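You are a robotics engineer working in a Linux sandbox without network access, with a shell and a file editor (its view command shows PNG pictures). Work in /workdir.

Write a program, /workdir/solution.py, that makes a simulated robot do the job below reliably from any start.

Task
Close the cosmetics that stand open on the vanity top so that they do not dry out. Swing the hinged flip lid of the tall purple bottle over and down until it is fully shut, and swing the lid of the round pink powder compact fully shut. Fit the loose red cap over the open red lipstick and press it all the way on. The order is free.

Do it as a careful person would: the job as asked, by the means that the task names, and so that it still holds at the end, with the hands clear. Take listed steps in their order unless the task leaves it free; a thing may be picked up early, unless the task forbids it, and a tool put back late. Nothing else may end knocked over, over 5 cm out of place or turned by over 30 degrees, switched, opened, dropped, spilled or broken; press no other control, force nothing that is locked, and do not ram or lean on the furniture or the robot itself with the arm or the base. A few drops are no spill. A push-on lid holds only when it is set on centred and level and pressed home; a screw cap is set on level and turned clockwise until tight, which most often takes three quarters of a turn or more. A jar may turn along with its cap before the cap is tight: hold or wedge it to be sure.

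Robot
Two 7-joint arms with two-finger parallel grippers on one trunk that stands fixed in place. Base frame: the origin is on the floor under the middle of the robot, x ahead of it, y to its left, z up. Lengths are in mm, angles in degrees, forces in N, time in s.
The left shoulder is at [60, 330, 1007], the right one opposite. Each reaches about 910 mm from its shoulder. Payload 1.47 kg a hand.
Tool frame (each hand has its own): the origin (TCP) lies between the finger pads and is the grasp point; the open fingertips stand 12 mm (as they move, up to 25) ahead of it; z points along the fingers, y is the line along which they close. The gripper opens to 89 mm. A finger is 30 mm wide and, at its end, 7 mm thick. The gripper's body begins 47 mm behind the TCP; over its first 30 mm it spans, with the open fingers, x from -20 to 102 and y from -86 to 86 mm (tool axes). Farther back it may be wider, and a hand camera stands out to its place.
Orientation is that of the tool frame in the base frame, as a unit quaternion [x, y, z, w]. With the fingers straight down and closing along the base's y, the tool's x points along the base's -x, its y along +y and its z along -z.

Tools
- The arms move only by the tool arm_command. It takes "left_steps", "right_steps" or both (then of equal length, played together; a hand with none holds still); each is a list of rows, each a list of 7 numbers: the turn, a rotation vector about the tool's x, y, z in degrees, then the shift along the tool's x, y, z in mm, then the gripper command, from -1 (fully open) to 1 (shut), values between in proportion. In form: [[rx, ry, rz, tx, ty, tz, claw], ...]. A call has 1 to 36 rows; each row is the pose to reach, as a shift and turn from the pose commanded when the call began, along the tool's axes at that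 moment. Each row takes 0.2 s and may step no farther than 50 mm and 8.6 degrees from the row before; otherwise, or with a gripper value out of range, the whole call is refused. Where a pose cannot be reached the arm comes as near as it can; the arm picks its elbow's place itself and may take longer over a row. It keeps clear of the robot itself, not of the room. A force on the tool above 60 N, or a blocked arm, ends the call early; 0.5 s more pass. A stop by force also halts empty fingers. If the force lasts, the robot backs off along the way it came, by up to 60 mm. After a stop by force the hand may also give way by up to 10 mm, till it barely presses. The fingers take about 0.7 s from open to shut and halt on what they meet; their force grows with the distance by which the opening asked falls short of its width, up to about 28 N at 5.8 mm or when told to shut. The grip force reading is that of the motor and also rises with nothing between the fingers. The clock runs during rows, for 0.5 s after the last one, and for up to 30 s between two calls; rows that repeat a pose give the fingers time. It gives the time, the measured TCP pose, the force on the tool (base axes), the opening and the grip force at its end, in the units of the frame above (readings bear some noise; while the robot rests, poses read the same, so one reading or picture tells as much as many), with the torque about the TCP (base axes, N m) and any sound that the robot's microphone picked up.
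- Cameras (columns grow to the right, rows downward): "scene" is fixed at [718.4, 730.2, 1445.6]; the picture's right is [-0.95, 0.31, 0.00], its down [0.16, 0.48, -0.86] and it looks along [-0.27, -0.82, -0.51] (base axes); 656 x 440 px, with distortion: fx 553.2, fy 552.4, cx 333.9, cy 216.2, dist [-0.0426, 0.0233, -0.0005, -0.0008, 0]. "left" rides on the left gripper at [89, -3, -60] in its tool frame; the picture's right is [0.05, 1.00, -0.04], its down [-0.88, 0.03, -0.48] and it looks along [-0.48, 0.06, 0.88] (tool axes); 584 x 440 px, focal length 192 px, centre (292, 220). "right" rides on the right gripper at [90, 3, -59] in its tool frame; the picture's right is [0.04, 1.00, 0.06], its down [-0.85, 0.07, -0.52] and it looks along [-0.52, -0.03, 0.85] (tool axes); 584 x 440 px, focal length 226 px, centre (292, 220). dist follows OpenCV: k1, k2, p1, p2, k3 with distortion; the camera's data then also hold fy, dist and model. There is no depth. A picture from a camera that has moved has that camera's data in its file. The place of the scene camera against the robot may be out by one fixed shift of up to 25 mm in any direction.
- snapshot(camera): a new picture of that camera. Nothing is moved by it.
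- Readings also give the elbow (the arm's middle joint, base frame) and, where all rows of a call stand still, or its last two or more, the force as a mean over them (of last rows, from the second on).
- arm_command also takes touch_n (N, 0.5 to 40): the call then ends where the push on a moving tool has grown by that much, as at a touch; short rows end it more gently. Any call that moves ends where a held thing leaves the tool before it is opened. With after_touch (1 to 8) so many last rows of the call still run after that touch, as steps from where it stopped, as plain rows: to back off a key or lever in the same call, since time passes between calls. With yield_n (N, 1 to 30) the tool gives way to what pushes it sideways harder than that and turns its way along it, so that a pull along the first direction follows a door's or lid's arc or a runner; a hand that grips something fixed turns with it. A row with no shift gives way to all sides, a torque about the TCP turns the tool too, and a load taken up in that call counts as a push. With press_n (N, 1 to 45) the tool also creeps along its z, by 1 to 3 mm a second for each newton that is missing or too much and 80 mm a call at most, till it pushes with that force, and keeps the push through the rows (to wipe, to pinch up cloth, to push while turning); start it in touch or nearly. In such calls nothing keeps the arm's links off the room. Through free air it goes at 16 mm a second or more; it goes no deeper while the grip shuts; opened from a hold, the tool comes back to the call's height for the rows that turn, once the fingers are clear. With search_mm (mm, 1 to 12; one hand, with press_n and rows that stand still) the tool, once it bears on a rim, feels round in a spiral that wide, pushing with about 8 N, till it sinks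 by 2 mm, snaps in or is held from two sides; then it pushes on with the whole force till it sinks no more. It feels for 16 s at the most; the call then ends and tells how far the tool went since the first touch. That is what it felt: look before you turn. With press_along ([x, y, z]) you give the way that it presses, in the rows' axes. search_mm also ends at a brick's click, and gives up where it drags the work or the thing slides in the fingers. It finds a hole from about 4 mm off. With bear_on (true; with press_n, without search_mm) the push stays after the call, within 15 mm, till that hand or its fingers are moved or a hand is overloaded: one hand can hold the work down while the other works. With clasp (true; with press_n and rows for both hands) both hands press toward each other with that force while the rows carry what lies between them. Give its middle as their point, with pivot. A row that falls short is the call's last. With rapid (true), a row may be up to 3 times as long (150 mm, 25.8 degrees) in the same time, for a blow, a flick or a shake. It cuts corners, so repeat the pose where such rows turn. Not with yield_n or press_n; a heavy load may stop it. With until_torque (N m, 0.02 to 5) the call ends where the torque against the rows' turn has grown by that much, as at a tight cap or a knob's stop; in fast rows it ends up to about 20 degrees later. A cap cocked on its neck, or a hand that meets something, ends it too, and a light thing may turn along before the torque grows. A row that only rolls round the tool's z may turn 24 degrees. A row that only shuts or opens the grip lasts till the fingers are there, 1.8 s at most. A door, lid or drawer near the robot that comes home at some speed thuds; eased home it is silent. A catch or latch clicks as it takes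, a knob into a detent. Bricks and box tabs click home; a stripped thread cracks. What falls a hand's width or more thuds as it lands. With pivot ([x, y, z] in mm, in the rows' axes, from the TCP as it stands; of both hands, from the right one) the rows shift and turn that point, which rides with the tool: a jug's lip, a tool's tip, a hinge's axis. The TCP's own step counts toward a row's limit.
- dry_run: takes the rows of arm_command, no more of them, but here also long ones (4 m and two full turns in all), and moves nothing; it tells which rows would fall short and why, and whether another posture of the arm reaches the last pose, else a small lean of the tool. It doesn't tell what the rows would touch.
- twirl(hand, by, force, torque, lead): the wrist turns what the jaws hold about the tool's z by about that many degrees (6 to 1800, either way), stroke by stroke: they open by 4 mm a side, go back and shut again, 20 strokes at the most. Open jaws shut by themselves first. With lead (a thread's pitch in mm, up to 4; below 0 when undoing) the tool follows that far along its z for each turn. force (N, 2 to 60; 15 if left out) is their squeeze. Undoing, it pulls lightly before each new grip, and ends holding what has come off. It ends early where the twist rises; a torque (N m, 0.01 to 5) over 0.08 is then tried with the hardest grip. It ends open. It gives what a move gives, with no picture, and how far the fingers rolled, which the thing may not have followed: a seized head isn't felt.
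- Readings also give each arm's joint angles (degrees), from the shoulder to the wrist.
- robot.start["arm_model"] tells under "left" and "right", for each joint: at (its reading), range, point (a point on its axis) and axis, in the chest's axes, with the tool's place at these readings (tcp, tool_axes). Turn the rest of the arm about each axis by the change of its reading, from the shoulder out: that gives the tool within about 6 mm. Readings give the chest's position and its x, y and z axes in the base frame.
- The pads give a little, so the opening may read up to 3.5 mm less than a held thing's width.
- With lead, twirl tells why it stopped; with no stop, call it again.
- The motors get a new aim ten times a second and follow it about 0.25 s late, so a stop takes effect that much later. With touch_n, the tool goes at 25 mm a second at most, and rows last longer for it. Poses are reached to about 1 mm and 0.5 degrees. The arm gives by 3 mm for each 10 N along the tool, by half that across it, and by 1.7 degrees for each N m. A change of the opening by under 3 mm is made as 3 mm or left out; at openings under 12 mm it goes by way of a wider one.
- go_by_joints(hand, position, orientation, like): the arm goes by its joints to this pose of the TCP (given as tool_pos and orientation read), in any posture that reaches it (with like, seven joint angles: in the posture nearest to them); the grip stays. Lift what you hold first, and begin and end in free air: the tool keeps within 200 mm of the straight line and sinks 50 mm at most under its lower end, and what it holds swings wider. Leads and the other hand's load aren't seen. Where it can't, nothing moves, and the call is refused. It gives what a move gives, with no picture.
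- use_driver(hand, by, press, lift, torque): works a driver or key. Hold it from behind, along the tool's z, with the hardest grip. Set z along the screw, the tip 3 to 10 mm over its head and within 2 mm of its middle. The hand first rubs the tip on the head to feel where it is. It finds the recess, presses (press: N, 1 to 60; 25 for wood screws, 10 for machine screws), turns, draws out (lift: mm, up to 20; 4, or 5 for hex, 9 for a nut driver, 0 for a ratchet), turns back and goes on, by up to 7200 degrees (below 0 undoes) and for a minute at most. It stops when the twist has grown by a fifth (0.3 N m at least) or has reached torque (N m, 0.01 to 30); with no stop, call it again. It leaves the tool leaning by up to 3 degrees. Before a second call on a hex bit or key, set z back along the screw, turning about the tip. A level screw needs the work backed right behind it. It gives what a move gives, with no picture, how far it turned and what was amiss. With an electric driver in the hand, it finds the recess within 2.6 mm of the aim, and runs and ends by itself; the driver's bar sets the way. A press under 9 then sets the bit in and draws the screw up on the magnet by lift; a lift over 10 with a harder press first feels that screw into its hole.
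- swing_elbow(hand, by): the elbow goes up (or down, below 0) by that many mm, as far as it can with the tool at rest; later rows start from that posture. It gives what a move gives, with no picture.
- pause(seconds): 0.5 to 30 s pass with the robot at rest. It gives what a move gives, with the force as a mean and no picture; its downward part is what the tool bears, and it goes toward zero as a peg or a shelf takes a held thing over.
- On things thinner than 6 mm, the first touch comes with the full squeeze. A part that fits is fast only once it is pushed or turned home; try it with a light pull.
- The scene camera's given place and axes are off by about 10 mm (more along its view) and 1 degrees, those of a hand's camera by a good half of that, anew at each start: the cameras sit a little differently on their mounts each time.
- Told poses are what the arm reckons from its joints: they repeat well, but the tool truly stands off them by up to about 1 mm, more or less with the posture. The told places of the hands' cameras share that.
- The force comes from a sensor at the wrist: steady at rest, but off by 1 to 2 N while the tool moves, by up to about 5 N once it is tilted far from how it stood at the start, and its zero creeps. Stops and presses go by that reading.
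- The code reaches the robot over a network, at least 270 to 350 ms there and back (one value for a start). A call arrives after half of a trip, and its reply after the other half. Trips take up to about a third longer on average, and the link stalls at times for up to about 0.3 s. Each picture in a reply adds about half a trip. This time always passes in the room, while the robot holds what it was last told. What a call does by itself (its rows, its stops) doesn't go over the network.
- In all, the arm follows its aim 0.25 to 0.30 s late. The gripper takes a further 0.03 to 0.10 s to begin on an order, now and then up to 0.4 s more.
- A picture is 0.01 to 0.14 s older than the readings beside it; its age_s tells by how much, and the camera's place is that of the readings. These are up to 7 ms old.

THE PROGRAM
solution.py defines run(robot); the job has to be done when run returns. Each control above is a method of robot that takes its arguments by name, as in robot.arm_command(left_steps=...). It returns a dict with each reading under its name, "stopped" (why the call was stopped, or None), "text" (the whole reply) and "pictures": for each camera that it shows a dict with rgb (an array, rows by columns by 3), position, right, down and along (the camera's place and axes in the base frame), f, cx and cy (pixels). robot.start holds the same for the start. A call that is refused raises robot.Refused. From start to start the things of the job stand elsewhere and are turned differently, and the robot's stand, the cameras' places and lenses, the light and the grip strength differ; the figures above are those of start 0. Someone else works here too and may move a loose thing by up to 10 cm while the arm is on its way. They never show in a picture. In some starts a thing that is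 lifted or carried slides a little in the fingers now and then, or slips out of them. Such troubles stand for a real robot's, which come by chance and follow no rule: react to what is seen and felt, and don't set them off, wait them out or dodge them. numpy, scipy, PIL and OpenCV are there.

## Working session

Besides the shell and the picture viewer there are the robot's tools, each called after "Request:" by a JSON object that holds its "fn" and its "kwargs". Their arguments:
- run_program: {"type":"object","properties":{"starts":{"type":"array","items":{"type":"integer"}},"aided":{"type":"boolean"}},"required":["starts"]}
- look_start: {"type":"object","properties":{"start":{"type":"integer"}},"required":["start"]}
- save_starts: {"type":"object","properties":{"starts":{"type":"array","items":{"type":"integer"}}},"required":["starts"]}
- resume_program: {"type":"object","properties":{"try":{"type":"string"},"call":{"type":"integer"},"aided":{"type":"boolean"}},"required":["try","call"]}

Start 0 reads:
t: 0.0
left_tool_pos: [297.0, 255.2, 1205.5]
left_orientation: [0.0, 1.0, 0.0, 0.0]
left_wrist_force: [0.0, 0.0, 0.0]
left_torque: [0.0, 0.0, 0.0]
left_gripper_width: 88.8
left_grip_force: 0.0
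left_joint angles: [68.9, -43.3, -23.8, 107.4, -17.5, 112.5, -135.8]
left_elbow: [20.0, 493.0, 1252.6]
right_tool_pos: [320.4, -16.3, 1249.5]
right_orientation: [0.001, 1.0, 0.0, 0.0]
right_wrist_force: [0.0, 0.0, 0.0]
right_torque: [0.0, 0.0, 0.0]
right_gripper_width: 88.8
right_grip_force: 0.0
right_joint angles: [47.3, -2.6, 2.8, 71.8, 0.1, 110.8, -129.7]
right_elbow: [84.8, -299.9, 1302.1]
chest position: [0.2, 0.1, 1006.8]
chest axes: [[1.0, 0.0002, 0.0], [-0.0002, 1.0, 0.0], [0.0, 0.0, 1.0]]
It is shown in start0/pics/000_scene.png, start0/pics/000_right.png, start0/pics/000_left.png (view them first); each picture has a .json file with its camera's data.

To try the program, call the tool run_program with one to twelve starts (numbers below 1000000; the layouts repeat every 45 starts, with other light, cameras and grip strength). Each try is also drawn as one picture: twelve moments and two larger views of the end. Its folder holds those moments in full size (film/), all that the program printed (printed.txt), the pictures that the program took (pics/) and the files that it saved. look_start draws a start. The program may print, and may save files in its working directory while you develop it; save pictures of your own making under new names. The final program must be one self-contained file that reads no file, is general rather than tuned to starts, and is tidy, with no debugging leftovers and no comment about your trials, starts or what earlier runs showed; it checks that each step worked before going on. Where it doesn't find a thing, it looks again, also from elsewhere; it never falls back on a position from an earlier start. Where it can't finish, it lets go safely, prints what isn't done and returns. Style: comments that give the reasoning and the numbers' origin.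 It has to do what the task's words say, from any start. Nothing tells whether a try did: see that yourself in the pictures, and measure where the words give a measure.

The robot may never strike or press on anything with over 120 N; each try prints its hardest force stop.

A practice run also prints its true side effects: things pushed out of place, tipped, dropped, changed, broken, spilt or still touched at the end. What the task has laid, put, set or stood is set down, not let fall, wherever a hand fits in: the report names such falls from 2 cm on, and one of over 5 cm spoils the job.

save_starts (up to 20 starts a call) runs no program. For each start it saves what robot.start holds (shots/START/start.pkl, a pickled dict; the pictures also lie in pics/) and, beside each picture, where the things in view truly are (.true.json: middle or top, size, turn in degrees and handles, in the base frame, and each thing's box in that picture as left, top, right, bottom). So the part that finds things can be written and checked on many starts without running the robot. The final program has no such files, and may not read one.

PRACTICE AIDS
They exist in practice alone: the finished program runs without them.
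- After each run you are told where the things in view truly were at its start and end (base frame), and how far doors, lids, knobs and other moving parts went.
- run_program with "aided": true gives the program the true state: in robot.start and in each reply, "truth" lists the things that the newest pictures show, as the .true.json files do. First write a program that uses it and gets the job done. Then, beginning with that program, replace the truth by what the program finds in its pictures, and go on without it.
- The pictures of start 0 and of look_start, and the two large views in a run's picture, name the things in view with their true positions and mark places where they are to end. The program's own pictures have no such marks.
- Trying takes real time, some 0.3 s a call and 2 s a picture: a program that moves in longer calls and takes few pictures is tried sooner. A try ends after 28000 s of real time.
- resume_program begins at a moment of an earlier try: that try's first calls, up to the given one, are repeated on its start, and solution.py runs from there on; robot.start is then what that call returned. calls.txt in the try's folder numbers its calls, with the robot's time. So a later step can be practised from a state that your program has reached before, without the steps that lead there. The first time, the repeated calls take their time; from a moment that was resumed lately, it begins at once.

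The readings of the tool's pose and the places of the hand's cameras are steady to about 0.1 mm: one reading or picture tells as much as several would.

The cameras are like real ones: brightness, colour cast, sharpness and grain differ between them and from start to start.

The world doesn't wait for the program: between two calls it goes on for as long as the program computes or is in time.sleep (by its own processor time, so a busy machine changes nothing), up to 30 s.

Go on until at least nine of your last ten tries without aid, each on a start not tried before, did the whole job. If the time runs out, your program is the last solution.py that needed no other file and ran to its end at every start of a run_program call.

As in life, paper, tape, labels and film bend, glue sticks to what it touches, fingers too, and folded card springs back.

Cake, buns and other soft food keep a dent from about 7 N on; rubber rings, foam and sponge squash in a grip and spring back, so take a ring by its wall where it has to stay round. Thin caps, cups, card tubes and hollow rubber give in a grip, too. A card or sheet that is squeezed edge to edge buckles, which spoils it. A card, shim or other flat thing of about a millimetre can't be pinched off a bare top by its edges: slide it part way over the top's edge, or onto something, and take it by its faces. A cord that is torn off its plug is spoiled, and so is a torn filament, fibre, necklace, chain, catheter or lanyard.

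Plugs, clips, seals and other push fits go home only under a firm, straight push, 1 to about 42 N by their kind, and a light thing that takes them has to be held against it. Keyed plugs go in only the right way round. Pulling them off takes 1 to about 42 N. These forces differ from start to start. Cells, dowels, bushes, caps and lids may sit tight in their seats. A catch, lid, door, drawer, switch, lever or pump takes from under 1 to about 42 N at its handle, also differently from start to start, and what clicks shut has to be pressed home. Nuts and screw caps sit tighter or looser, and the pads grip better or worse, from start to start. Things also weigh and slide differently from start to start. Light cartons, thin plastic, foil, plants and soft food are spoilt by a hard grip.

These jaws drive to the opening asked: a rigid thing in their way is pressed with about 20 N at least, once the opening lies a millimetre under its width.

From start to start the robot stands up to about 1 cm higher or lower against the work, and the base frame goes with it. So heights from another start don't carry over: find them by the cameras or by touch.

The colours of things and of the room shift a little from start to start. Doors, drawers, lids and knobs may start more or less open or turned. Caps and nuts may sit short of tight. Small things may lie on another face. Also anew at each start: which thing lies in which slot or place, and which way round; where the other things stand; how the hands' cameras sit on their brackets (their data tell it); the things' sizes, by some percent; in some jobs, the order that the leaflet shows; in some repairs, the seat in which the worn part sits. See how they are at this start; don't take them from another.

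```bash
cd /workdir; ls -laR . | head -50; cat start0/pics/*.json; nproc; free -g; python3 -c "import cv2,scipy,numpy;print(cv2.__version__,scipy.__version__,numpy.__version__)"; python3 --version
```

```text
.:
total 16
drwxr-xr-x  4 agent agent 4096 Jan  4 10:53 .
drwxr-xr-x 22 root  root  4096 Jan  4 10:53 ..
drwxr-xr-x  2 agent agent 4096 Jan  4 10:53 pics
drwxr-xr-x  3 agent agent 4096 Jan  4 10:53 start0

./pics:
total 8
drwxr-xr-x 2 agent agent 4096 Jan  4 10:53 .
drwxr-xr-x 4 agent agent 4096 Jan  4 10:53 ..

./start0:
total 12
drwxr-xr-x 3 agent agent 4096 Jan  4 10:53 .
drwxr-xr-x 4 agent agent 4096 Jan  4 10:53 ..
drwxr-xr-x 2 agent agent 4096 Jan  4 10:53 pics

./start0/pics:
total 1148
drwxr-xr-x 2 agent agent   4096 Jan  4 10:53 .
drwxr-xr-x 3 agent agent   4096 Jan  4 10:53 ..
-rw-r--r-- 1 agent agent    196 Jan  1  1970 000_left.json
-rw-r--r-- 1 agent agent 327384 Jan  1  1970 000_left.png
-rw-r--r-- 1 agent agent    194 Jan  1  1970 000_right.json
-rw-r--r-- 1 agent agent 428732 Jan  1  1970 000_right.png
-rw-r--r-- 1 agent agent    275 Jan  1  1970 000_scene.json
-rw-r--r-- 1 agent agent 396883 Jan  1  1970 000_scene.png
{"position": [208.7, 251.7, 1265.5], "right": [-0.0549, 0.9976, 0.0425], "down": [0.8778, 0.0279, 0.4782], "along": [0.4759, 0.0636, -0.8772], "f": 191.8, "cx": 292.0, "cy": 220.0, "age_s": 0.037}{"position": [229.5, -14.3, 1307.6], "right": [-0.04, 0.9976, -0.057], "down": [0.8548, 0.0637, 0.515], "along": [0.5174, -0.0282, -0.8552], "f": 226.0, "cx": 292.0, "cy": 220.0, "age_s": 0.024}{"position": [718.4, 730.2, 1445.6], "right": [-0.9508, 0.3097, 0.0], "down": [0.1579, 0.4847, -0.8603], "along": [-0.2664, -0.818, -0.5098], "f": 553.2, "cx": 333.9, "cy": 216.2, "fy": 552.4, "dist": [-0.0426, 0.0233, -0.0005, -0.0008, 0], "model": "radial",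 "age_s": 0.019}2
               total        used        free      shared  buff/cache   available
Mem:               3           0           3           0           0           3
Swap:              0           0           0
4.12.0 1.16.1 2.3.5
Python 3.13.15
```

View /workdir/start0/pics/000_scene.png

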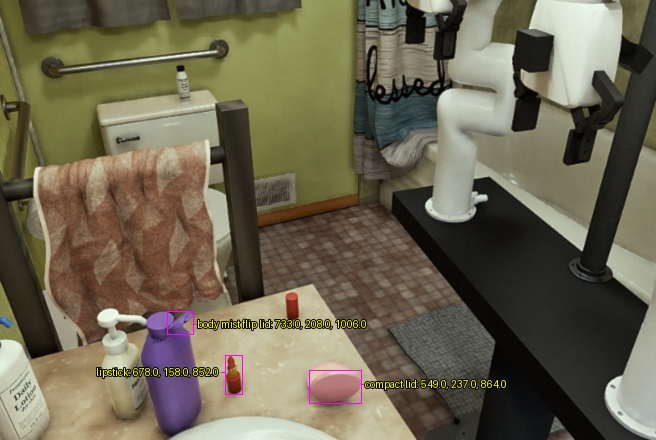

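View /workdir/start0/pics/000_right.png

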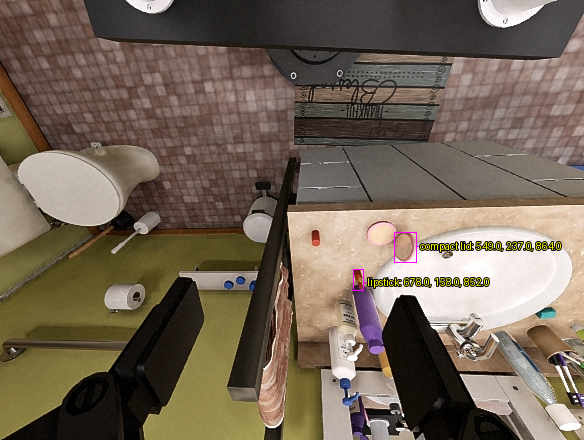

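View /workdir/start0/pics/000_left.png

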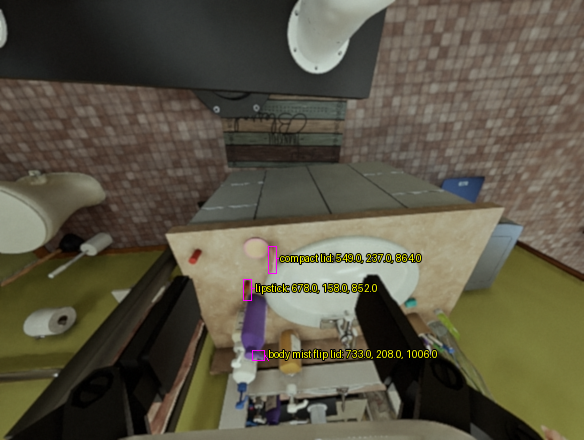

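Request:
{"fn": "save_starts", "kwargs": {"starts": [0,1,2,3,4,5,6,7,8,9,10,11,12,13,14,15,16,17,18,19]}}

```text
shots/0: start.pkl, pics/000_scene.true.json, pics/000_right.true.json, pics/000_left.true.json
shots/1: start.pkl, pics/000_scene.true.json, pics/000_right.true.json, pics/000_left.true.json
shots/2: start.pkl, pics/000_scene.true.json, pics/000_right.true.json, pics/000_left.true.json
shots/3: start.pkl, pics/000_scene.true.json, pics/000_right.true.json, pics/000_left.true.json
shots/4: start.pkl, pics/000_scene.true.json, pics/000_right.true.json, pics/000_left.true.json
shots/5: start.pkl, pics/000_scene.true.json, pics/000_right.true.json, pics/000_left.true.json
shots/6: start.pkl, pics/000_scene.true.json, pics/000_right.true.json, pics/000_left.true.json
shots/7: start.pkl, pics/000_scene.true.json, pics/000_right.true.json, pics/000_left.true.json
shots/8: start.pkl, pics/000_scene.true.json, pics/000_right.true.json, pics/000_left.true.json
shots/9: start.pkl, pics/000_scene.true.json, pics/000_right.true.json, pics/000_left.true.json
shots/10: start.pkl, pics/000_scene.true.json, pics/000_right.true.json, pics/000_left.true.json
shots/11: start.pkl, pics/000_scene.true.json, pics/000_right.true.json, pics/000_left.true.json
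shots/12: start.pkl, pics/000_scene.true.json, pics/000_right.true.json, pics/000_left.true.json
shots/13: start.pkl, pics/000_scene.true.json, pics/000_right.true.json, pics/000_left.true.json
shots/14: start.pkl, pics/000_scene.true.json, pics/000_right.true.json, pics/000_left.true.json
shots/15: start.pkl, pics/000_scene.true.json, pics/000_right.true.json, pics/000_left.true.json
shots/16: start.pkl, pics/000_scene.true.json, pics/000_right.true.json, pics/000_left.true.json
shots/17: start.pkl, pics/000_scene.true.json, pics/000_right.true.json, pics/000_left.true.json
shots/18: start.pkl, pics/000_scene.true.json, pics/000_right.true.json, pics/000_left.true.json
shots/19: start.pkl, pics/000_scene.true.json, pics/000_right.true.json, pics/000_left.true.json
```

```bash
cd /workdir; ls -R shots | head -40; for f in shots/0/pics/*.true.json; do echo $f; cat $f; echo; done
```

```text
shots:
0
1
10
11
12
13
14
15
16
17
18
19
2
3
4
5
6
7
8
9

shots/0:
pics
start.pkl

shots/0/pics:
000_left.json
000_left.png
000_left.true.json
000_right.json
000_right.png
000_right.true.json
000_scene.json
000_scene.png
000_scene.true.json

shots/1:
pics
start.pkl
shots/0/pics/000_left.true.json
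{"time_s": 0.0, "things": [{"name": "body mist flip lid", "centre": [733.0, 208.0, 1006.0], "handles": [[722.0, 217.0, 1017.0]], "moves": "turns", "axis": [-0.67, -0.74, 0.0], "pivot": [744.0, 197.0, 997.0], "now": 137.9, "shut_open": [0.0, 150.0], "box": [252, 350, 264, 360]}, {"name": "compact lid", "centre": [549.0, 237.0, 864.0], "handles": [[550.0, 242.0, 898.0]], "moves": "turns", "axis": [-0.99, 0.16, 0.0], "pivot": [547.0, 227.0, 829.0], "now": 100.0, "shut_open": [0.0, 120.0], "box": [268, 246, 276, 273]}, {"name": "lipstick", "centre": [678.0, 158.0, 852.0], "size": [21.0, 21.0, 66.0], "yaw": -60.0, "tilt": 0, "foot_top_z": [819.0, 885.0], "box": [243, 279, 251, 300]}]}
shots/0/pics/000_right.true.json
{"time_s": 0.0, "things": [{"name": "body mist flip lid", "centre": [733.0, 208.0, 1006.0], "handles": [[722.0, 217.0, 1017.0]], "moves": "turns", "axis": [-0.67, -0.74, 0.0], "pivot": [744.0, 197.0, 997.0], "now": 137.9, "shut_open": [0.0, 150.0]}, {"name": "compact lid", "centre": [549.0, 237.0, 864.0], "handles": [[550.0, 242.0, 898.0]], "moves": "turns", "axis": [-0.99, 0.16, 0.0], "pivot": [547.0, 227.0, 829.0], "now": 100.0, "shut_open": [0.0, 120.0], "box": [394, 232, 416, 262]}, {"name": "lipstick", "centre": [678.0, 158.0, 852.0], "size": [21.0, 21.0, 66.0], "yaw": -60.0, "tilt": 0, "foot_top_z": [819.0, 885.0], "box": [353, 269, 363, 290]}]}
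shots/0/pics/000_scene.true.json
{"time_s": 0.0, "things": [{"name": "body mist flip lid", "centre": [733.0, 208.0, 1006.0], "handles": [[722.0, 217.0, 1017.0]], "moves": "turns", "axis": [-0.67, -0.74, 0.0], "pivot": [744.0, 197.0, 997.0], "now": 137.9, "shut_open": [0.0, 150.0], "box": [167, 311, 193, 334]}, {"name": "compact lid", "centre": [549.0, 237.0, 864.0], "handles": [[550.0, 242.0, 898.0]], "moves": "turns", "axis": [-0.99, 0.16, 0.0], "pivot": [547.0, 227.0, 829.0], "now": 100.0, "shut_open": [0.0, 120.0], "box": [309, 370, 361, 403]}, {"name": "lipstick", "centre": [678.0, 158.0, 852.0], "size": [21.0, 21.0, 66.0], "yaw": -60.0, "tilt": 0, "foot_top_z": [819.0, 885.0], "box": [225, 355, 242, 394]}]}
```

```bash
cd /workdir; cat > summ.py <<'E'
import json,pickle,sys,glob,numpy as np
for s in sorted(int(x.split('/')[1]) for x in glob.glob('shots/*')):
    T={}
    for c in ['scene','left','right']:
        for t in json.load(open(f'shots/{s}/pics/000_{c}.true.json'))['things']:
            T[t['name']]=t
    st=pickle.load(open(f'shots/{s}/start.pkl','rb'))
    print(s, st['left_tool_pos'],st['right_tool_pos'], st['pictures']['scene']['position'], [round(st['pictures'][c]['f']) for c in ['scene','left','right']])
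    for n,t in T.items():
        print('   ',n,{k:v for k,v in t.items() if k not in('name','box','moves','shut_open')})
E
python3 summ.py; python3 -c "
import pickle
st=pickle.load(open('shots/0/start.pkl','rb'))
for k,v in st.items():
    if k!='pictures': print(k,repr(v))
print({k:(v if k!='rgb' else v.shape) for k,v in st['pictures']['left'].items()})
print({k:(v if k!='rgb' else v.shape) for k,v in st['pictures']['scene'].items()})
"
```

```text
0 [297.0, 255.2, 1205.5] [320.4, -16.3, 1249.5] [ 718.4  730.2 1445.6] [553, 192, 226]
    body mist flip lid {'centre': [733.0, 208.0, 1006.0], 'handles': [[722.0, 217.0, 1017.0]], 'axis': [-0.67, -0.74, 0.0], 'pivot': [744.0, 197.0, 997.0], 'now': 137.9}
    compact lid {'centre': [549.0, 237.0, 864.0], 'handles': [[550.0, 242.0, 898.0]], 'axis': [-0.99, 0.16, 0.0], 'pivot': [547.0, 227.0, 829.0], 'now': 100.0}
    lipstick {'centre': [678.0, 158.0, 852.0], 'size': [21.0, 21.0, 66.0], 'yaw': -60.0, 'tilt': 0, 'foot_top_z': [819.0, 885.0]}
1 [344.8, 185.5, 1189.0] [353.7, -168.0, 1240.5] [ 888.3  771.8 1684.1] [573, 233, 232]
    body mist flip lid {'centre': [725.0, -15.0, 1016.0], 'handles': [[721.0, -1.0, 1027.0]], 'axis': [-0.96, -0.27, 0.0], 'pivot': [729.0, -30.0, 1008.0], 'now': 139.0}
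    compact lid {'centre': [613.0, 135.0, 876.0], 'handles': [[620.0, 139.0, 911.0]], 'axis': [-0.49, 0.87, 0.0], 'pivot': [602.0, 128.0, 841.0], 'now': 104.2}
    lipstick {'centre': [614.0, -76.0, 863.0], 'size': [21.0, 21.0, 66.0], 'yaw': 44.0, 'tilt': 0, 'foot_top_z': [830.0, 896.0]}
    powder compact {'centre': [569.0, 110.0, 835.0], 'size': [75.0, 75.0, 10.0], 'yaw': -60.0, 'tilt': 0, 'foot_top_z': [830.0, 840.0]}
    lipstick cap {'centre': [541.0, -72.0, 852.0], 'size': [21.0, 20.0, 44.0], 'yaw': 133.0, 'tilt': 0, 'foot_top_z': [830.0, 874.0]}
2 [346.8, 183.4, 1210.4] [371.7, -121.8, 1229.6] [ 869.1  659.1 1929.2] [590, 189, 198]
    body mist flip lid {'centre': [803.0, 94.0, 1017.0], 'handles': [[811.0, 104.0, 1030.0]], 'axis': [-0.8, 0.6, 0.0], 'pivot': [795.0, 83.0, 1006.0], 'now': 130.0}
    compact lid {'centre': [539.0, 171.0, 873.0], 'handles': [[538.0, 172.0, 907.0]], 'axis': [-0.82, -0.57, 0.0], 'pivot': [542.0, 167.0, 838.0], 'now': 92.1}
    lipstick {'centre': [625.0, -17.0, 861.0], 'size': [21.0, 21.0, 66.0], 'yaw': -159.0, 'tilt': 0, 'foot_top_z': [828.0, 894.0]}
    lipstick cap {'centre': [522.0, 5.0, 850.0], 'size': [21.0, 20.0, 44.0], 'yaw': -178.0, 'tilt': 0, 'foot_top_z': [828.0, 872.0]}
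    powder compact {'centre': [562.0, 138.0, 833.0], 'size': [70.0, 70.0, 10.0], 'yaw': 35.0, 'tilt': 0, 'foot_top_z': [828.0, 838.0]}
3 [343.3, 188.7, 1245.6] [384.9, -71.0, 1216.0] [ 198.3  512.1 1541.7] [590, 216, 198]
    body mist flip lid {'centre': [850.0, 148.0, 999.0], 'handles': [[860.0, 156.0, 1012.0]], 'axis': [-0.66, 0.75, 0.0], 'pivot': [840.0, 139.0, 988.0], 'now': 130.0}
    compact lid {'centre': [623.0, 239.0, 857.0], 'handles': [[629.0, 248.0, 893.0]], 'axis': [-0.84, 0.55, 0.0], 'pivot': [614.0, 225.0, 822.0], 'now': 108.1}
    lipstick {'centre': [769.0, 30.0, 843.0], 'size': [21.0, 21.0, 66.0], 'yaw': -172.0, 'tilt': 0, 'foot_top_z': [810.0, 876.0]}
    lipstick cap {'centre': [574.0, -18.0, 832.0], 'size': [21.0, 20.0, 44.0], 'yaw': -165.0, 'tilt': 0, 'foot_top_z': [810.0, 854.0]}
4 [363.2, 145.4, 1172.7] [366.9, -137.2, 1245.0] [ 855.1  505.3 1486.7] [556, 205, 208]
    body mist flip lid {'centre': [773.0, 75.0, 1018.0], 'handles': [[769.0, 86.0, 1032.0]], 'axis': [-0.95, -0.31, 0.0], 'pivot': [777.0, 63.0, 1006.0], 'now': 125.2}
    compact lid {'centre': [647.0, 99.0, 871.0], 'handles': [[650.0, 105.0, 903.0]], 'axis': [-0.91, 0.42, 0.0], 'pivot': [643.0, 88.0, 838.0], 'now': 103.3}
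    lipstick {'centre': [591.0, -49.0, 861.0], 'size': [21.0, 21.0, 66.0], 'yaw': -89.0, 'tilt': 0, 'foot_top_z': [828.0, 894.0]}
    powder compact {'centre': [628.0, 57.0, 833.0], 'size': [68.0, 68.0, 9.0], 'yaw': -25.0, 'tilt': 0, 'foot_top_z': [828.0, 838.0]}
5 [353.7, 169.1, 1242.6] [368.2, -134.9, 1211.7] [ 932.2 -308.6 1579.8] [596, 208, 187]
    body mist flip lid {'centre': [785.0, 65.0, 1008.0], 'handles': [[793.0, 77.0, 1019.0]], 'axis': [-0.82, 0.58, 0.0], 'pivot': [776.0, 52.0, 999.0], 'now': 137.7}
    compact lid {'centre': [599.0, 212.0, 865.0], 'handles': [[594.0, 221.0, 899.0]], 'axis': [-0.86, -0.51, 0.0], 'pivot': [607.0, 200.0, 832.0], 'now': 107.3}
    lipstick {'centre': [583.0, 46.0, 854.0], 'size': [21.0, 21.0, 66.0], 'yaw': -16.0, 'tilt': 0, 'foot_top_z': [821.0, 887.0]}
6 [351.1, 173.2, 1270.3] [386.2, -64.6, 1180.0] [ 805.6  582.5 1461.2] [579, 194, 191]
    body mist flip lid {'centre': [740.0, 131.0, 1018.0], 'handles': [[735.0, 139.0, 1033.0]], 'axis': [-0.83, -0.56, 0.0], 'pivot': [747.0, 121.0, 1004.0], 'now': 119.0}
    compact lid {'centre': [566.0, 164.0, 871.0], 'handles': [[566.0, 171.0, 905.0]], 'axis': [-1.0, 0.02, 0.0], 'pivot': [566.0, 151.0, 837.0], 'now': 103.7}
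    lipstick {'centre': [670.0, 102.0, 859.0], 'size': [21.0, 21.0, 66.0], 'yaw': 120.0, 'tilt': 0, 'foot_top_z': [826.0, 892.0]}
    lipstick cap {'centre': [559.0, -18.0, 848.0], 'size': [21.0, 20.0, 44.0], 'yaw': 151.0, 'tilt': 0, 'foot_top_z': [826.0, 870.0]}
    powder compact {'centre': [565.0, 115.0, 831.0], 'size': [72.0, 72.0, 10.0], 'yaw': -1.0, 'tilt': 0, 'foot_top_z': [826.0, 836.0]}
    hand towel {'centre': [763.0, -116.0, 969.0], 'corners': [[624.0, -129.0, 1098.0], [893.0, -142.0, 969.0], [903.0, -103.0, 936.0], [635.0, -91.0, 1091.0]], 'top_z': 1116.0, 'own_corners': [[880.0, -96.0, 813.0], [633.0, -103.0, 837.0], [656.0, -134.0, 816.0], [899.0, -130.0, 849.0]], 'lies_open': 0.11}
7 [340.3, 194.0, 1189.9] [314.0, -63.7, 1236.4] [ 220.8  559.9 1539.9] [596, 193, 213]
    body mist flip lid {'centre': [757.0, 188.0, 1003.0], 'handles': [[758.0, 202.0, 1014.0]], 'axis': [-1.0, 0.03, 0.0], 'pivot': [757.0, 172.0, 995.0], 'now': 139.8}
    compact lid {'centre': [616.0, 204.0, 862.0], 'handles': [[620.0, 210.0, 897.0]], 'axis': [-0.83, 0.55, 0.0], 'pivot': [610.0, 194.0, 828.0], 'now': 102.5}
    lipstick {'centre': [733.0, 98.0, 850.0], 'size': [21.0, 21.0, 66.0], 'yaw': -123.0, 'tilt': 0, 'foot_top_z': [817.0, 883.0]}
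    lipstick cap {'centre': [536.0, 74.0, 839.0], 'size': [21.0, 20.0, 44.0], 'yaw': 139.0, 'tilt': 0, 'foot_top_z': [817.0, 861.0]}
    powder compact {'centre': [589.0, 163.0, 822.0], 'size': [73.0, 73.0, 10.0], 'yaw': -34.0, 'tilt': 0, 'foot_top_z': [817.0, 827.0]}
8 [186.6, 710.0, 1185.7] [320.3, 7.5, 1232.4] [ 734.4 -338.3 1898.7] [567, 228, 232]
    body mist flip lid {'centre': [487.0, 657.0, 1013.0], 'handles': [[479.0, 663.0, 1029.0]], 'axis': [-0.61, -0.8, 0.0], 'pivot': [496.0, 650.0, 1000.0], 'now': 119.2}
    compact lid {'centre': [321.0, 538.0, 870.0], 'handles': [[321.0, 540.0, 906.0]], 'axis': [-1.0, -0.09, 0.0], 'pivot': [322.0, 531.0, 833.0], 'now': 94.2}
    lipstick {'centre': [468.0, 478.0, 855.0], 'size': [21.0, 21.0, 66.0], 'yaw': 86.0, 'tilt': 0, 'foot_top_z': [822.0, 888.0]}
    sink faucet lever {'centre': [307.0, 920.0, 943.0], 'handles': [[264.0, 871.0, 963.0]], 'axis': [-0.75, 0.66, 0.0], 'pivot': [320.0, 934.0, 932.0], 'now': -0.0}
    face wash pump {'centre': [508.0, 740.0, 980.0], 'handles': [[516.0, 741.0, 990.0]], 'axis': [0.0, 0.0, -1.0], 'now': -0.0}
    hand soap pump {'centre': [537.0, 867.0, 1037.0], 'handles': [[542.0, 873.0, 1047.0]], 'axis': [0.0, 0.0, -1.0], 'now': -0.0}
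    sink drain rod {'centre': [359.0, 978.0, 894.0], 'handles': [[359.0, 978.0, 908.0]], 'axis': [0.0, 0.0, 1.0], 'now': -0.0}
    mouth rinse cap {'centre': [265.0, 1109.0, 1033.0], 'size': [43.0, 41.0, 40.0], 'yaw': -106.0, 'tilt': 0, 'foot_top_z': [1013.0, 1053.0]}
    body mist bottle {'centre': [509.0, 640.0, 911.0], 'size': [72.0, 45.0, 178.0], 'yaw': 53.0, 'tilt': 0, 'foot_top_z': [822.0, 1000.0]}
    powder compact {'centre': [325.0, 494.0, 827.0], 'size': [75.0, 75.0, 10.0], 'yaw': 5.0, 'tilt': 0, 'foot_top_z': [822.0, 832.0]}
9 [348.9, 177.2, 1203.6] [357.7, -159.5, 1179.7] [ 179.7  521.  1441.9] [573, 190, 230]
    body mist flip lid {'centre': [800.0, -25.0, 1013.0], 'handles': [[808.0, -18.0, 1028.0]], 'axis': [-0.65, 0.76, 0.0], 'pivot': [790.0, -33.0, 1000.0], 'now': 121.9}
    compact lid {'centre': [570.0, 98.0, 867.0], 'handles': [[567.0, 100.0, 901.0]], 'axis': [-0.68, -0.74, 0.0], 'pivot': [576.0, 92.0, 832.0], 'now': 96.5}
    lipstick {'centre': [669.0, -62.0, 855.0], 'size': [21.0, 21.0, 66.0], 'yaw': -23.0, 'tilt': 0, 'foot_top_z': [822.0, 888.0]}
    lipstick cap {'centre': [537.0, 24.0, 844.0], 'size': [21.0, 20.0, 44.0], 'yaw': 144.0, 'tilt': 0, 'foot_top_z': [822.0, 866.0]}
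    hand towel {'centre': [750.0, -184.0, 965.0], 'corners': [[610.0, -191.0, 1093.0], [878.0, -216.0, 965.0], [890.0, -177.0, 932.0], [623.0, -153.0, 1086.0]], 'top_z': 1112.0, 'own_corners': [[867.0, -169.0, 809.0], [620.0, -165.0, 833.0], [641.0, -197.0, 812.0], [884.0, -203.0, 845.0]], 'lies_open': 0.11}
10 [331.4, 208.8, 1231.7] [365.5, -139.3, 1185.4] [ 593.1 -420.5 1669.2] [562, 210, 204]
    body mist flip lid {'centre': [844.0, 82.0, 998.0], 'handles': [[855.0, 92.0, 1009.0]], 'axis': [-0.72, 0.7, 0.0], 'pivot': [833.0, 70.0, 990.0], 'now': 140.2}
    compact lid {'centre': [614.0, 207.0, 861.0], 'handles': [[617.0, 212.0, 898.0]], 'axis': [-0.83, 0.56, 0.0], 'pivot': [608.0, 198.0, 823.0], 'now': 100.0}
    lipstick {'centre': [591.0, -66.0, 845.0], 'size': [21.0, 21.0, 66.0], 'yaw': 63.0, 'tilt': 0, 'foot_top_z': [812.0, 878.0]}
    lipstick cap {'centre': [567.0, -12.0, 834.0], 'size': [21.0, 20.0, 44.0], 'yaw': -130.0, 'tilt': 0, 'foot_top_z': [812.0, 856.0]}
11 [300.9, 250.7, 1267.7] [389.3, -33.9, 1202.0] [ 645.8  617.  1562.3] [523, 225, 222]
    body mist flip lid {'centre': [650.0, 213.0, 1001.0], 'handles': [[638.0, 221.0, 1011.0]], 'axis': [-0.53, -0.85, 0.0], 'pivot': [664.0, 205.0, 993.0], 'now': 141.5}
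    compact lid {'centre': [557.0, 295.0, 856.0], 'handles': [[561.0, 303.0, 888.0]], 'axis': [-0.9, 0.44, 0.0], 'pivot': [551.0, 283.0, 825.0], 'now': 106.9}
    lipstick {'centre': [548.0, 13.0, 848.0], 'size': [21.0, 21.0, 66.0], 'yaw': -75.0, 'tilt': 0, 'foot_top_z': [815.0, 881.0]}
    lipstick cap {'centre': [534.0, 135.0, 837.0], 'size': [21.0, 20.0, 44.0], 'yaw': 140.0, 'tilt': 0, 'foot_top_z': [815.0, 859.0]}
    hand towel {'centre': [756.0, -44.0, 958.0], 'corners': [[618.0, -68.0, 1087.0], [887.0, -60.0, 958.0], [894.0, -20.0, 925.0], [626.0, -29.0, 1080.0]], 'top_z': 1105.0, 'own_corners': [[870.0, -14.0, 802.0], [625.0, -41.0, 826.0], [650.0, -71.0, 805.0], [892.0, -46.0, 838.0]], 'lies_open': 0.11}
12 [326.8, 457.9, 1171.9] [319.1, 27.3, 1228.8] [ 710.3  -93.7 1599.9] [602, 186, 196]
    body mist flip lid {'centre': [475.0, 526.0, 1013.0], 'handles': [[467.0, 535.0, 1027.0]], 'axis': [-0.73, -0.68, 0.0], 'pivot': [484.0, 517.0, 1001.0], 'now': 125.1}
    compact lid {'centre': [344.0, 478.0, 868.0], 'handles': [[343.0, 478.0, 902.0]], 'axis': [0.07, -1.0, 0.0], 'pivot': [349.0, 478.0, 833.0], 'now': 92.4}
    lipstick {'centre': [538.0, 390.0, 856.0], 'size': [21.0, 21.0, 66.0], 'yaw': 12.0, 'tilt': 0, 'foot_top_z': [823.0, 889.0]}
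    body mist bottle {'centre': [495.0, 505.0, 912.0], 'size': [72.0, 45.0, 178.0], 'yaw': 43.0, 'tilt': 0, 'foot_top_z': [823.0, 1001.0]}
    powder compact {'centre': [384.0, 481.0, 828.0], 'size': [70.0, 70.0, 10.0], 'yaw': 94.0, 'tilt': 0, 'foot_top_z': [823.0, 833.0]}
    lipstick cap {'centre': [430.0, 357.0, 845.0], 'size': [21.0, 20.0, 44.0], 'yaw': -118.0, 'tilt': 0, 'foot_top_z': [823.0, 867.0]}
    face wash pump {'centre': [621.0, 636.0, 982.0], 'handles': [[629.0, 639.0, 991.0]], 'axis': [0.0, 0.0, -1.0], 'now': -0.0}
    hand towel {'centre': [680.0, 415.0, 966.0], 'corners': [[584.0, 313.0, 1094.0], [794.0, 482.0, 966.0], [776.0, 518.0, 933.0], [567.0, 349.0, 1087.0]], 'top_z': 1113.0, 'own_corners': [[754.0, 508.0, 810.0], [574.0, 339.0, 834.0], [611.0, 330.0, 813.0], [790.0, 495.0, 846.0]], 'lies_open': 0.11}
    daily lotion pump {'centre': [690.0, 599.0, 1026.0], 'handles': [[698.0, 596.0, 1035.0]], 'axis': [0.0, 0.0, -1.0], 'now': -0.0}
13 [290.6, 134.8, 1275.6] [304.3, -100.8, 1252.7] [ 582.1  669.8 1487.3] [554, 187, 186]
    body mist flip lid {'centre': [824.0, 48.0, 1015.0], 'handles': [[834.0, 58.0, 1027.0]], 'axis': [-0.72, 0.7, 0.0], 'pivot': [814.0, 38.0, 1005.0], 'now': 135.2}
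    compact lid {'centre': [644.0, 180.0, 876.0], 'handles': [[645.0, 181.0, 912.0]], 'axis': [-0.78, 0.63, 0.0], 'pivot': [641.0, 176.0, 840.0], 'now': 93.3}
    lipstick {'centre': [709.0, 52.0, 860.0], 'size': [21.0, 21.0, 66.0], 'yaw': -129.0, 'tilt': 0, 'foot_top_z': [827.0, 893.0]}
14 [332.8, 206.0, 1195.6] [315.7, -56.1, 1252.9] [ 749.7  668.7 1425.3] [537, 220, 228]
    body mist flip lid {'centre': [757.0, 87.0, 1001.0], 'handles': [[763.0, 98.0, 1014.0]], 'axis': [-0.89, 0.45, 0.0], 'pivot': [751.0, 74.0, 990.0], 'now': 130.0}
    compact lid {'centre': [636.0, 191.0, 858.0], 'handles': [[636.0, 203.0, 893.0]], 'axis': [-1.0, 0.02, 0.0], 'pivot': [636.0, 175.0, 823.0], 'now': 109.0}
    lipstick {'centre': [625.0, 55.0, 845.0], 'size': [21.0, 21.0, 66.0], 'yaw': -54.0, 'tilt': 0, 'foot_top_z': [812.0, 878.0]}
15 [332.9, 207.1, 1246.2] [385.3, -71.6, 1207.7] [ 812.7 -340.3 1600.3] [562, 187, 217]
    body mist flip lid {'centre': [749.0, 79.0, 1018.0], 'handles': [[756.0, 89.0, 1032.0]], 'axis': [-0.81, 0.58, 0.0], 'pivot': [742.0, 69.0, 1006.0], 'now': 125.3}
    compact lid {'centre': [626.0, 146.0, 872.0], 'handles': [[631.0, 156.0, 906.0]], 'axis': [-0.91, 0.41, 0.0], 'pivot': [620.0, 132.0, 839.0], 'now': 107.8}
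    lipstick {'centre': [659.0, 156.0, 861.0], 'size': [21.0, 21.0, 66.0], 'yaw': -82.0, 'tilt': 0, 'foot_top_z': [828.0, 894.0]}
    lipstick cap {'centre': [529.0, 64.0, 850.0], 'size': [21.0, 20.0, 44.0], 'yaw': -166.0, 'tilt': 0, 'foot_top_z': [828.0, 872.0]}
16 [340.9, 190.9, 1232.9] [314.0, -61.2, 1246.6] [ 714.1  578.3 1490.7] [515, 199, 214]
    body mist flip lid {'centre': [689.0, 113.0, 1009.0], 'handles': [[686.0, 123.0, 1023.0]], 'axis': [-0.96, -0.28, 0.0], 'pivot': [693.0, 101.0, 996.0], 'now': 122.0}
    compact lid {'centre': [468.0, 213.0, 862.0], 'handles': [[461.0, 219.0, 897.0]], 'axis': [-0.59, -0.81, 0.0], 'pivot': [479.0, 205.0, 829.0], 'now': 105.7}
    lipstick {'centre': [582.0, 50.0, 851.0], 'size': [21.0, 21.0, 66.0], 'yaw': -108.0, 'tilt': 0, 'foot_top_z': [818.0, 884.0]}
    powder compact {'centre': [509.0, 184.0, 823.0], 'size': [73.0, 73.0, 10.0], 'yaw': 54.0, 'tilt': 0, 'foot_top_z': [818.0, 828.0]}
17 [352.4, 170.6, 1224.6] [369.8, -130.0, 1194.0] [ 578.9  618.5 1458.5] [526, 184, 226]
    body mist flip lid {'centre': [776.0, 16.0, 1004.0], 'handles': [[778.0, 28.0, 1017.0]], 'axis': [-0.99, 0.17, 0.0], 'pivot': [773.0, 2.0, 993.0], 'now': 130.0}
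    compact lid {'centre': [568.0, 164.0, 859.0], 'handles': [[564.0, 175.0, 893.0]], 'axis': [-0.94, -0.33, 0.0], 'pivot': [573.0, 148.0, 826.0], 'now': 109.5}
    lipstick {'centre': [587.0, -82.0, 848.0], 'size': [21.0, 21.0, 66.0], 'yaw': -108.0, 'tilt': 0, 'foot_top_z': [815.0, 881.0]}
    lipstick cap {'centre': [566.0, -36.0, 837.0], 'size': [21.0, 20.0, 44.0], 'yaw': -175.0, 'tilt': 0, 'foot_top_z': [815.0, 859.0]}
    hand towel {'centre': [744.0, -192.0, 958.0], 'corners': [[604.0, -196.0, 1086.0], [872.0, -227.0, 958.0], [885.0, -189.0, 925.0], [618.0, -158.0, 1079.0]], 'top_z': 1105.0, 'own_corners': [[862.0, -180.0, 802.0], [615.0, -170.0, 826.0], [636.0, -203.0, 805.0], [879.0, -215.0, 838.0]], 'lies_open': 0.11}
18 [363.3, 146.1, 1218.7] [359.4, -155.7, 1240.8] [ 953.6  170.1 1615.4] [488, 206, 212]
    body mist flip lid {'centre': [746.0, 22.0, 999.0], 'handles': [[740.0, 36.0, 1009.0]], 'axis': [-0.9, -0.44, 0.0], 'pivot': [753.0, 8.0, 991.0], 'now': 140.5}
    compact lid {'centre': [568.0, 140.0, 858.0], 'handles': [[566.0, 143.0, 893.0]], 'axis': [-0.77, -0.63, 0.0], 'pivot': [574.0, 134.0, 823.0], 'now': 96.7}
    lipstick {'centre': [724.0, -101.0, 846.0], 'size': [21.0, 21.0, 66.0], 'yaw': 47.0, 'tilt': 0, 'foot_top_z': [813.0, 879.0]}
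19 [332.2, 207.4, 1186.8] [374.6, -113.2, 1173.7] [ 581.3  556.4 1562.8] [567, 204, 192]
    body mist flip lid {'centre': [768.0, 70.0, 1003.0], 'handles': [[761.0, 83.0, 1014.0]], 'axis': [-0.89, -0.45, 0.0], 'pivot': [775.0, 56.0, 995.0], 'now': 140.1}
    compact lid {'centre': [594.0, 222.0, 861.0], 'handles': [[590.0, 226.0, 895.0]], 'axis': [-0.67, -0.74, 0.0], 'pivot': [601.0, 216.0, 827.0], 'now': 100.0}
    lipstick {'centre': [677.0, 70.0, 850.0], 'size': [21.0, 21.0, 66.0], 'yaw': -121.0, 'tilt': 0, 'foot_top_z': [817.0, 883.0]}
    lipstick cap {'centre': [619.0, -2.0, 839.0], 'size': [21.0, 20.0, 44.0], 'yaw': 128.0, 'tilt': 0, 'foot_top_z': [817.0, 861.0]}
stopped None
text 't: 0.0\nleft_tool_pos: [297.0, 255.2, 1205.5]\nleft_orientation: [0.0, 1.0, 0.0, 0.0]\nleft_wrist_force: [0.0, 0.0, 0.0]\nleft_torque: [0.0, 0.0, 0.0]\nleft_gripper_width: 88.8\nleft_grip_force: 0.0\nleft_joint angles: [68.9, -43.3, -23.8, 107.4, -17.5, 112.5, -135.8]\nleft_elbow: [20.0, 493.0, 1252.6]\nright_tool_pos: [320.4, -16.3, 1249.5]\nright_orientation: [0.001, 1.0, 0.0, 0.0]\nright_wrist_force: [0.0, 0.0, 0.0]\nright_torque: [0.0, 0.0, 0.0]\nright_gripper_width: 88.8\nright_grip_force: 0.0\nright_joint angles: [47.3, -2.6, 2.8, 71.8, 0.1, 110.8, -129.7]\nright_elbow: [84.8, -299.9, 1302.1]\nchest position: [0.2, 0.1, 1006.8]\nchest axes: [[1.0, 0.0002, 0.0], [-0.0002, 1.0, 0.0], [0.0, 0.0, 1.0]]'
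t 0.0
left_tool_pos [297.0, 255.2, 1205.5]
left_orientation [0.0, 1.0, 0.0, 0.0]
left_wrist_force [0.0, 0.0, 0.0]
left_torque [0.0, 0.0, 0.0]
left_gripper_width 88.8
left_grip_force 0.0
left_joint angles [68.9, -43.3, -23.8, 107.4, -17.5, 112.5, -135.8]
left_elbow [20.0, 493.0, 1252.6]
right_tool_pos [320.4, -16.3, 1249.5]
right_orientation [0.001, 1.0, 0.0, 0.0]
right_wrist_force [0.0, 0.0, 0.0]
right_torque [0.0, 0.0, 0.0]
right_gripper_width 88.8
right_grip_force 0.0
right_joint angles [47.3, -2.6, 2.8, 71.8, 0.1, 110.8, -129.7]
right_elbow [84.8, -299.9, 1302.1]
chest position [0.2, 0.1, 1006.8]
chest axes [[1.0, 0.0002, 0.0], [-0.0002, 1.0, 0.0], [0.0, 0.0, 1.0]]
arm_model {'left': {'at': [68.87, -43.34, -23.79, 107.36, -17.46, 112.49, -135.77], 'range': [[-175.0, 175.0], [-116.0, 118.0], [-175.0, 175.0], [-3.0, 181.0], [-175.0, 175.0], [-95.0, 178.0], [-175.0, 175.0]], 'point': [[60.0, 330.0, 0.0], [60.0, 330.0, 0.0], [-12.5, 517.6, 213.1], [19.9, 492.6, 246.1], [242.5, 308.2, 445.3], [242.5, 308.2, 445.3], [297.0, 255.2, 348.3]], 'axis': [[0.0, 0.0, -1.0], [0.9327, 0.3605, 0.0], [0.2474, -0.6402, -0.7273], [0.7477, 0.6036, -0.2769], [-0.662, 0.6447, -0.3823], [0.6976, 0.7165, 0.0004], [-0.0002, -0.0004, 1.0]], 'slides': [False, False, False, False, False, False, False], 'tcp': [297.0, 255.3, 198.5], 'tool_axes': [[-1.0, -0.0001, -0.0002], [-0.0001, 1.0, 0.0004], [0.0002, 0.0004, -1.0]]}, 'right': {'at': [47.34, -2.6, 2.79, 71.78, 0.14, 110.81, -129.75], 'range': [[-175.0, 175.0], [-116.0, 118.0], [-175.0, 175.0], [-3.0, 181.0], [-175.0, 175.0], [-95.0, 178.0], [-175.0, 175.0]], 'point': [[60.0, -330.0, 0.0], [60.0, -330.0, 0.0], [51.0, -339.8, 292.7], [84.6, -299.5, 295.1], [271.8, -74.7, 489.3], [271.8, -74.7, 489.3], [320.5, -16.3, 392.3]], 'axis': [[0.0, 0.0, 1.0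], [-0.7353, 0.6777, 0.0], [-0.0308, -0.0334, 0.999], [-0.7675, 0.6411, -0.0022], [0.5986, 0.7179, 0.3554], [-0.768, 0.6404, 0.0001], [0.0, 0.0002, -1.0]], 'slides': [False, False, False, False, False, False, False], 'tcp': [320.5, -16.3, 242.5], 'tool_axes': [[-1.0, 0.0013, 0.0], [0.0013, 1.0, 0.0002], [0.0, 0.0002, -1.0]]}}
{'position': array([ 208.7,  251.7, 1265.5]), 'right': array([-0.0549,  0.9976,  0.0425]), 'down': array([0.8778, 0.0279, 0.4782]), 'along': array([ 0.4759,  0.0636, -0.8772]), 'f': 191.8, 'cx': 292.0, 'cy': 220.0, 'age_s': 0.037, 'rgb': (440, 584, 3)}
{'position': array([ 718.4,  730.2, 1445.6]), 'right': array([-0.9508,  0.3097,  0.    ]), 'down': array([ 0.1579,  0.4847, -0.8603]), 'along': array([-0.2664, -0.818 , -0.5098]), 'f': 553.2, 'cx': 333.9, 'cy': 216.2, 'fy': 552.4, 'dist': array([-0.0426,  0.0233, -0.0005, -0.0008,  0.    ]), 'model': 'radial', 'age_s': 0.019, 'rgb': (440, 656, 3)}
```

```bash
cd /workdir; mkdir -p v; cat > mont.py <<'E'
import cv2,numpy as np,sys
def mont(ims,cols):
    h=max(i.shape[0] for i in ims);w=max(i.shape[1] for i in ims)
    rows=(len(ims)+cols-1)//cols
    o=np.zeros((rows*h,cols*w,3),np.uint8)
    for k,i in enumerate(ims):
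        o[k//cols*h:k//cols*h+i.shape[0],k%cols*w:k%cols*w+i.shape[1]]=i
    return o
if __name__=='__main__':
  for c in ['scene','left','right']:
    for b in range(2):
        ims=[]
        for s in range(b*9+1,b*9+10):
            i=cv2.imread(f'shots/{s}/pics/000_{c}.png');cv2.putText(i,str(s),(5,20),0,0.7,(0,255,255),2);ims.append(i)
        cv2.imwrite(f'v/m_{c}{b}.png',mont(ims,3))
E
python3 mont.py
```

```text
(no output)
```

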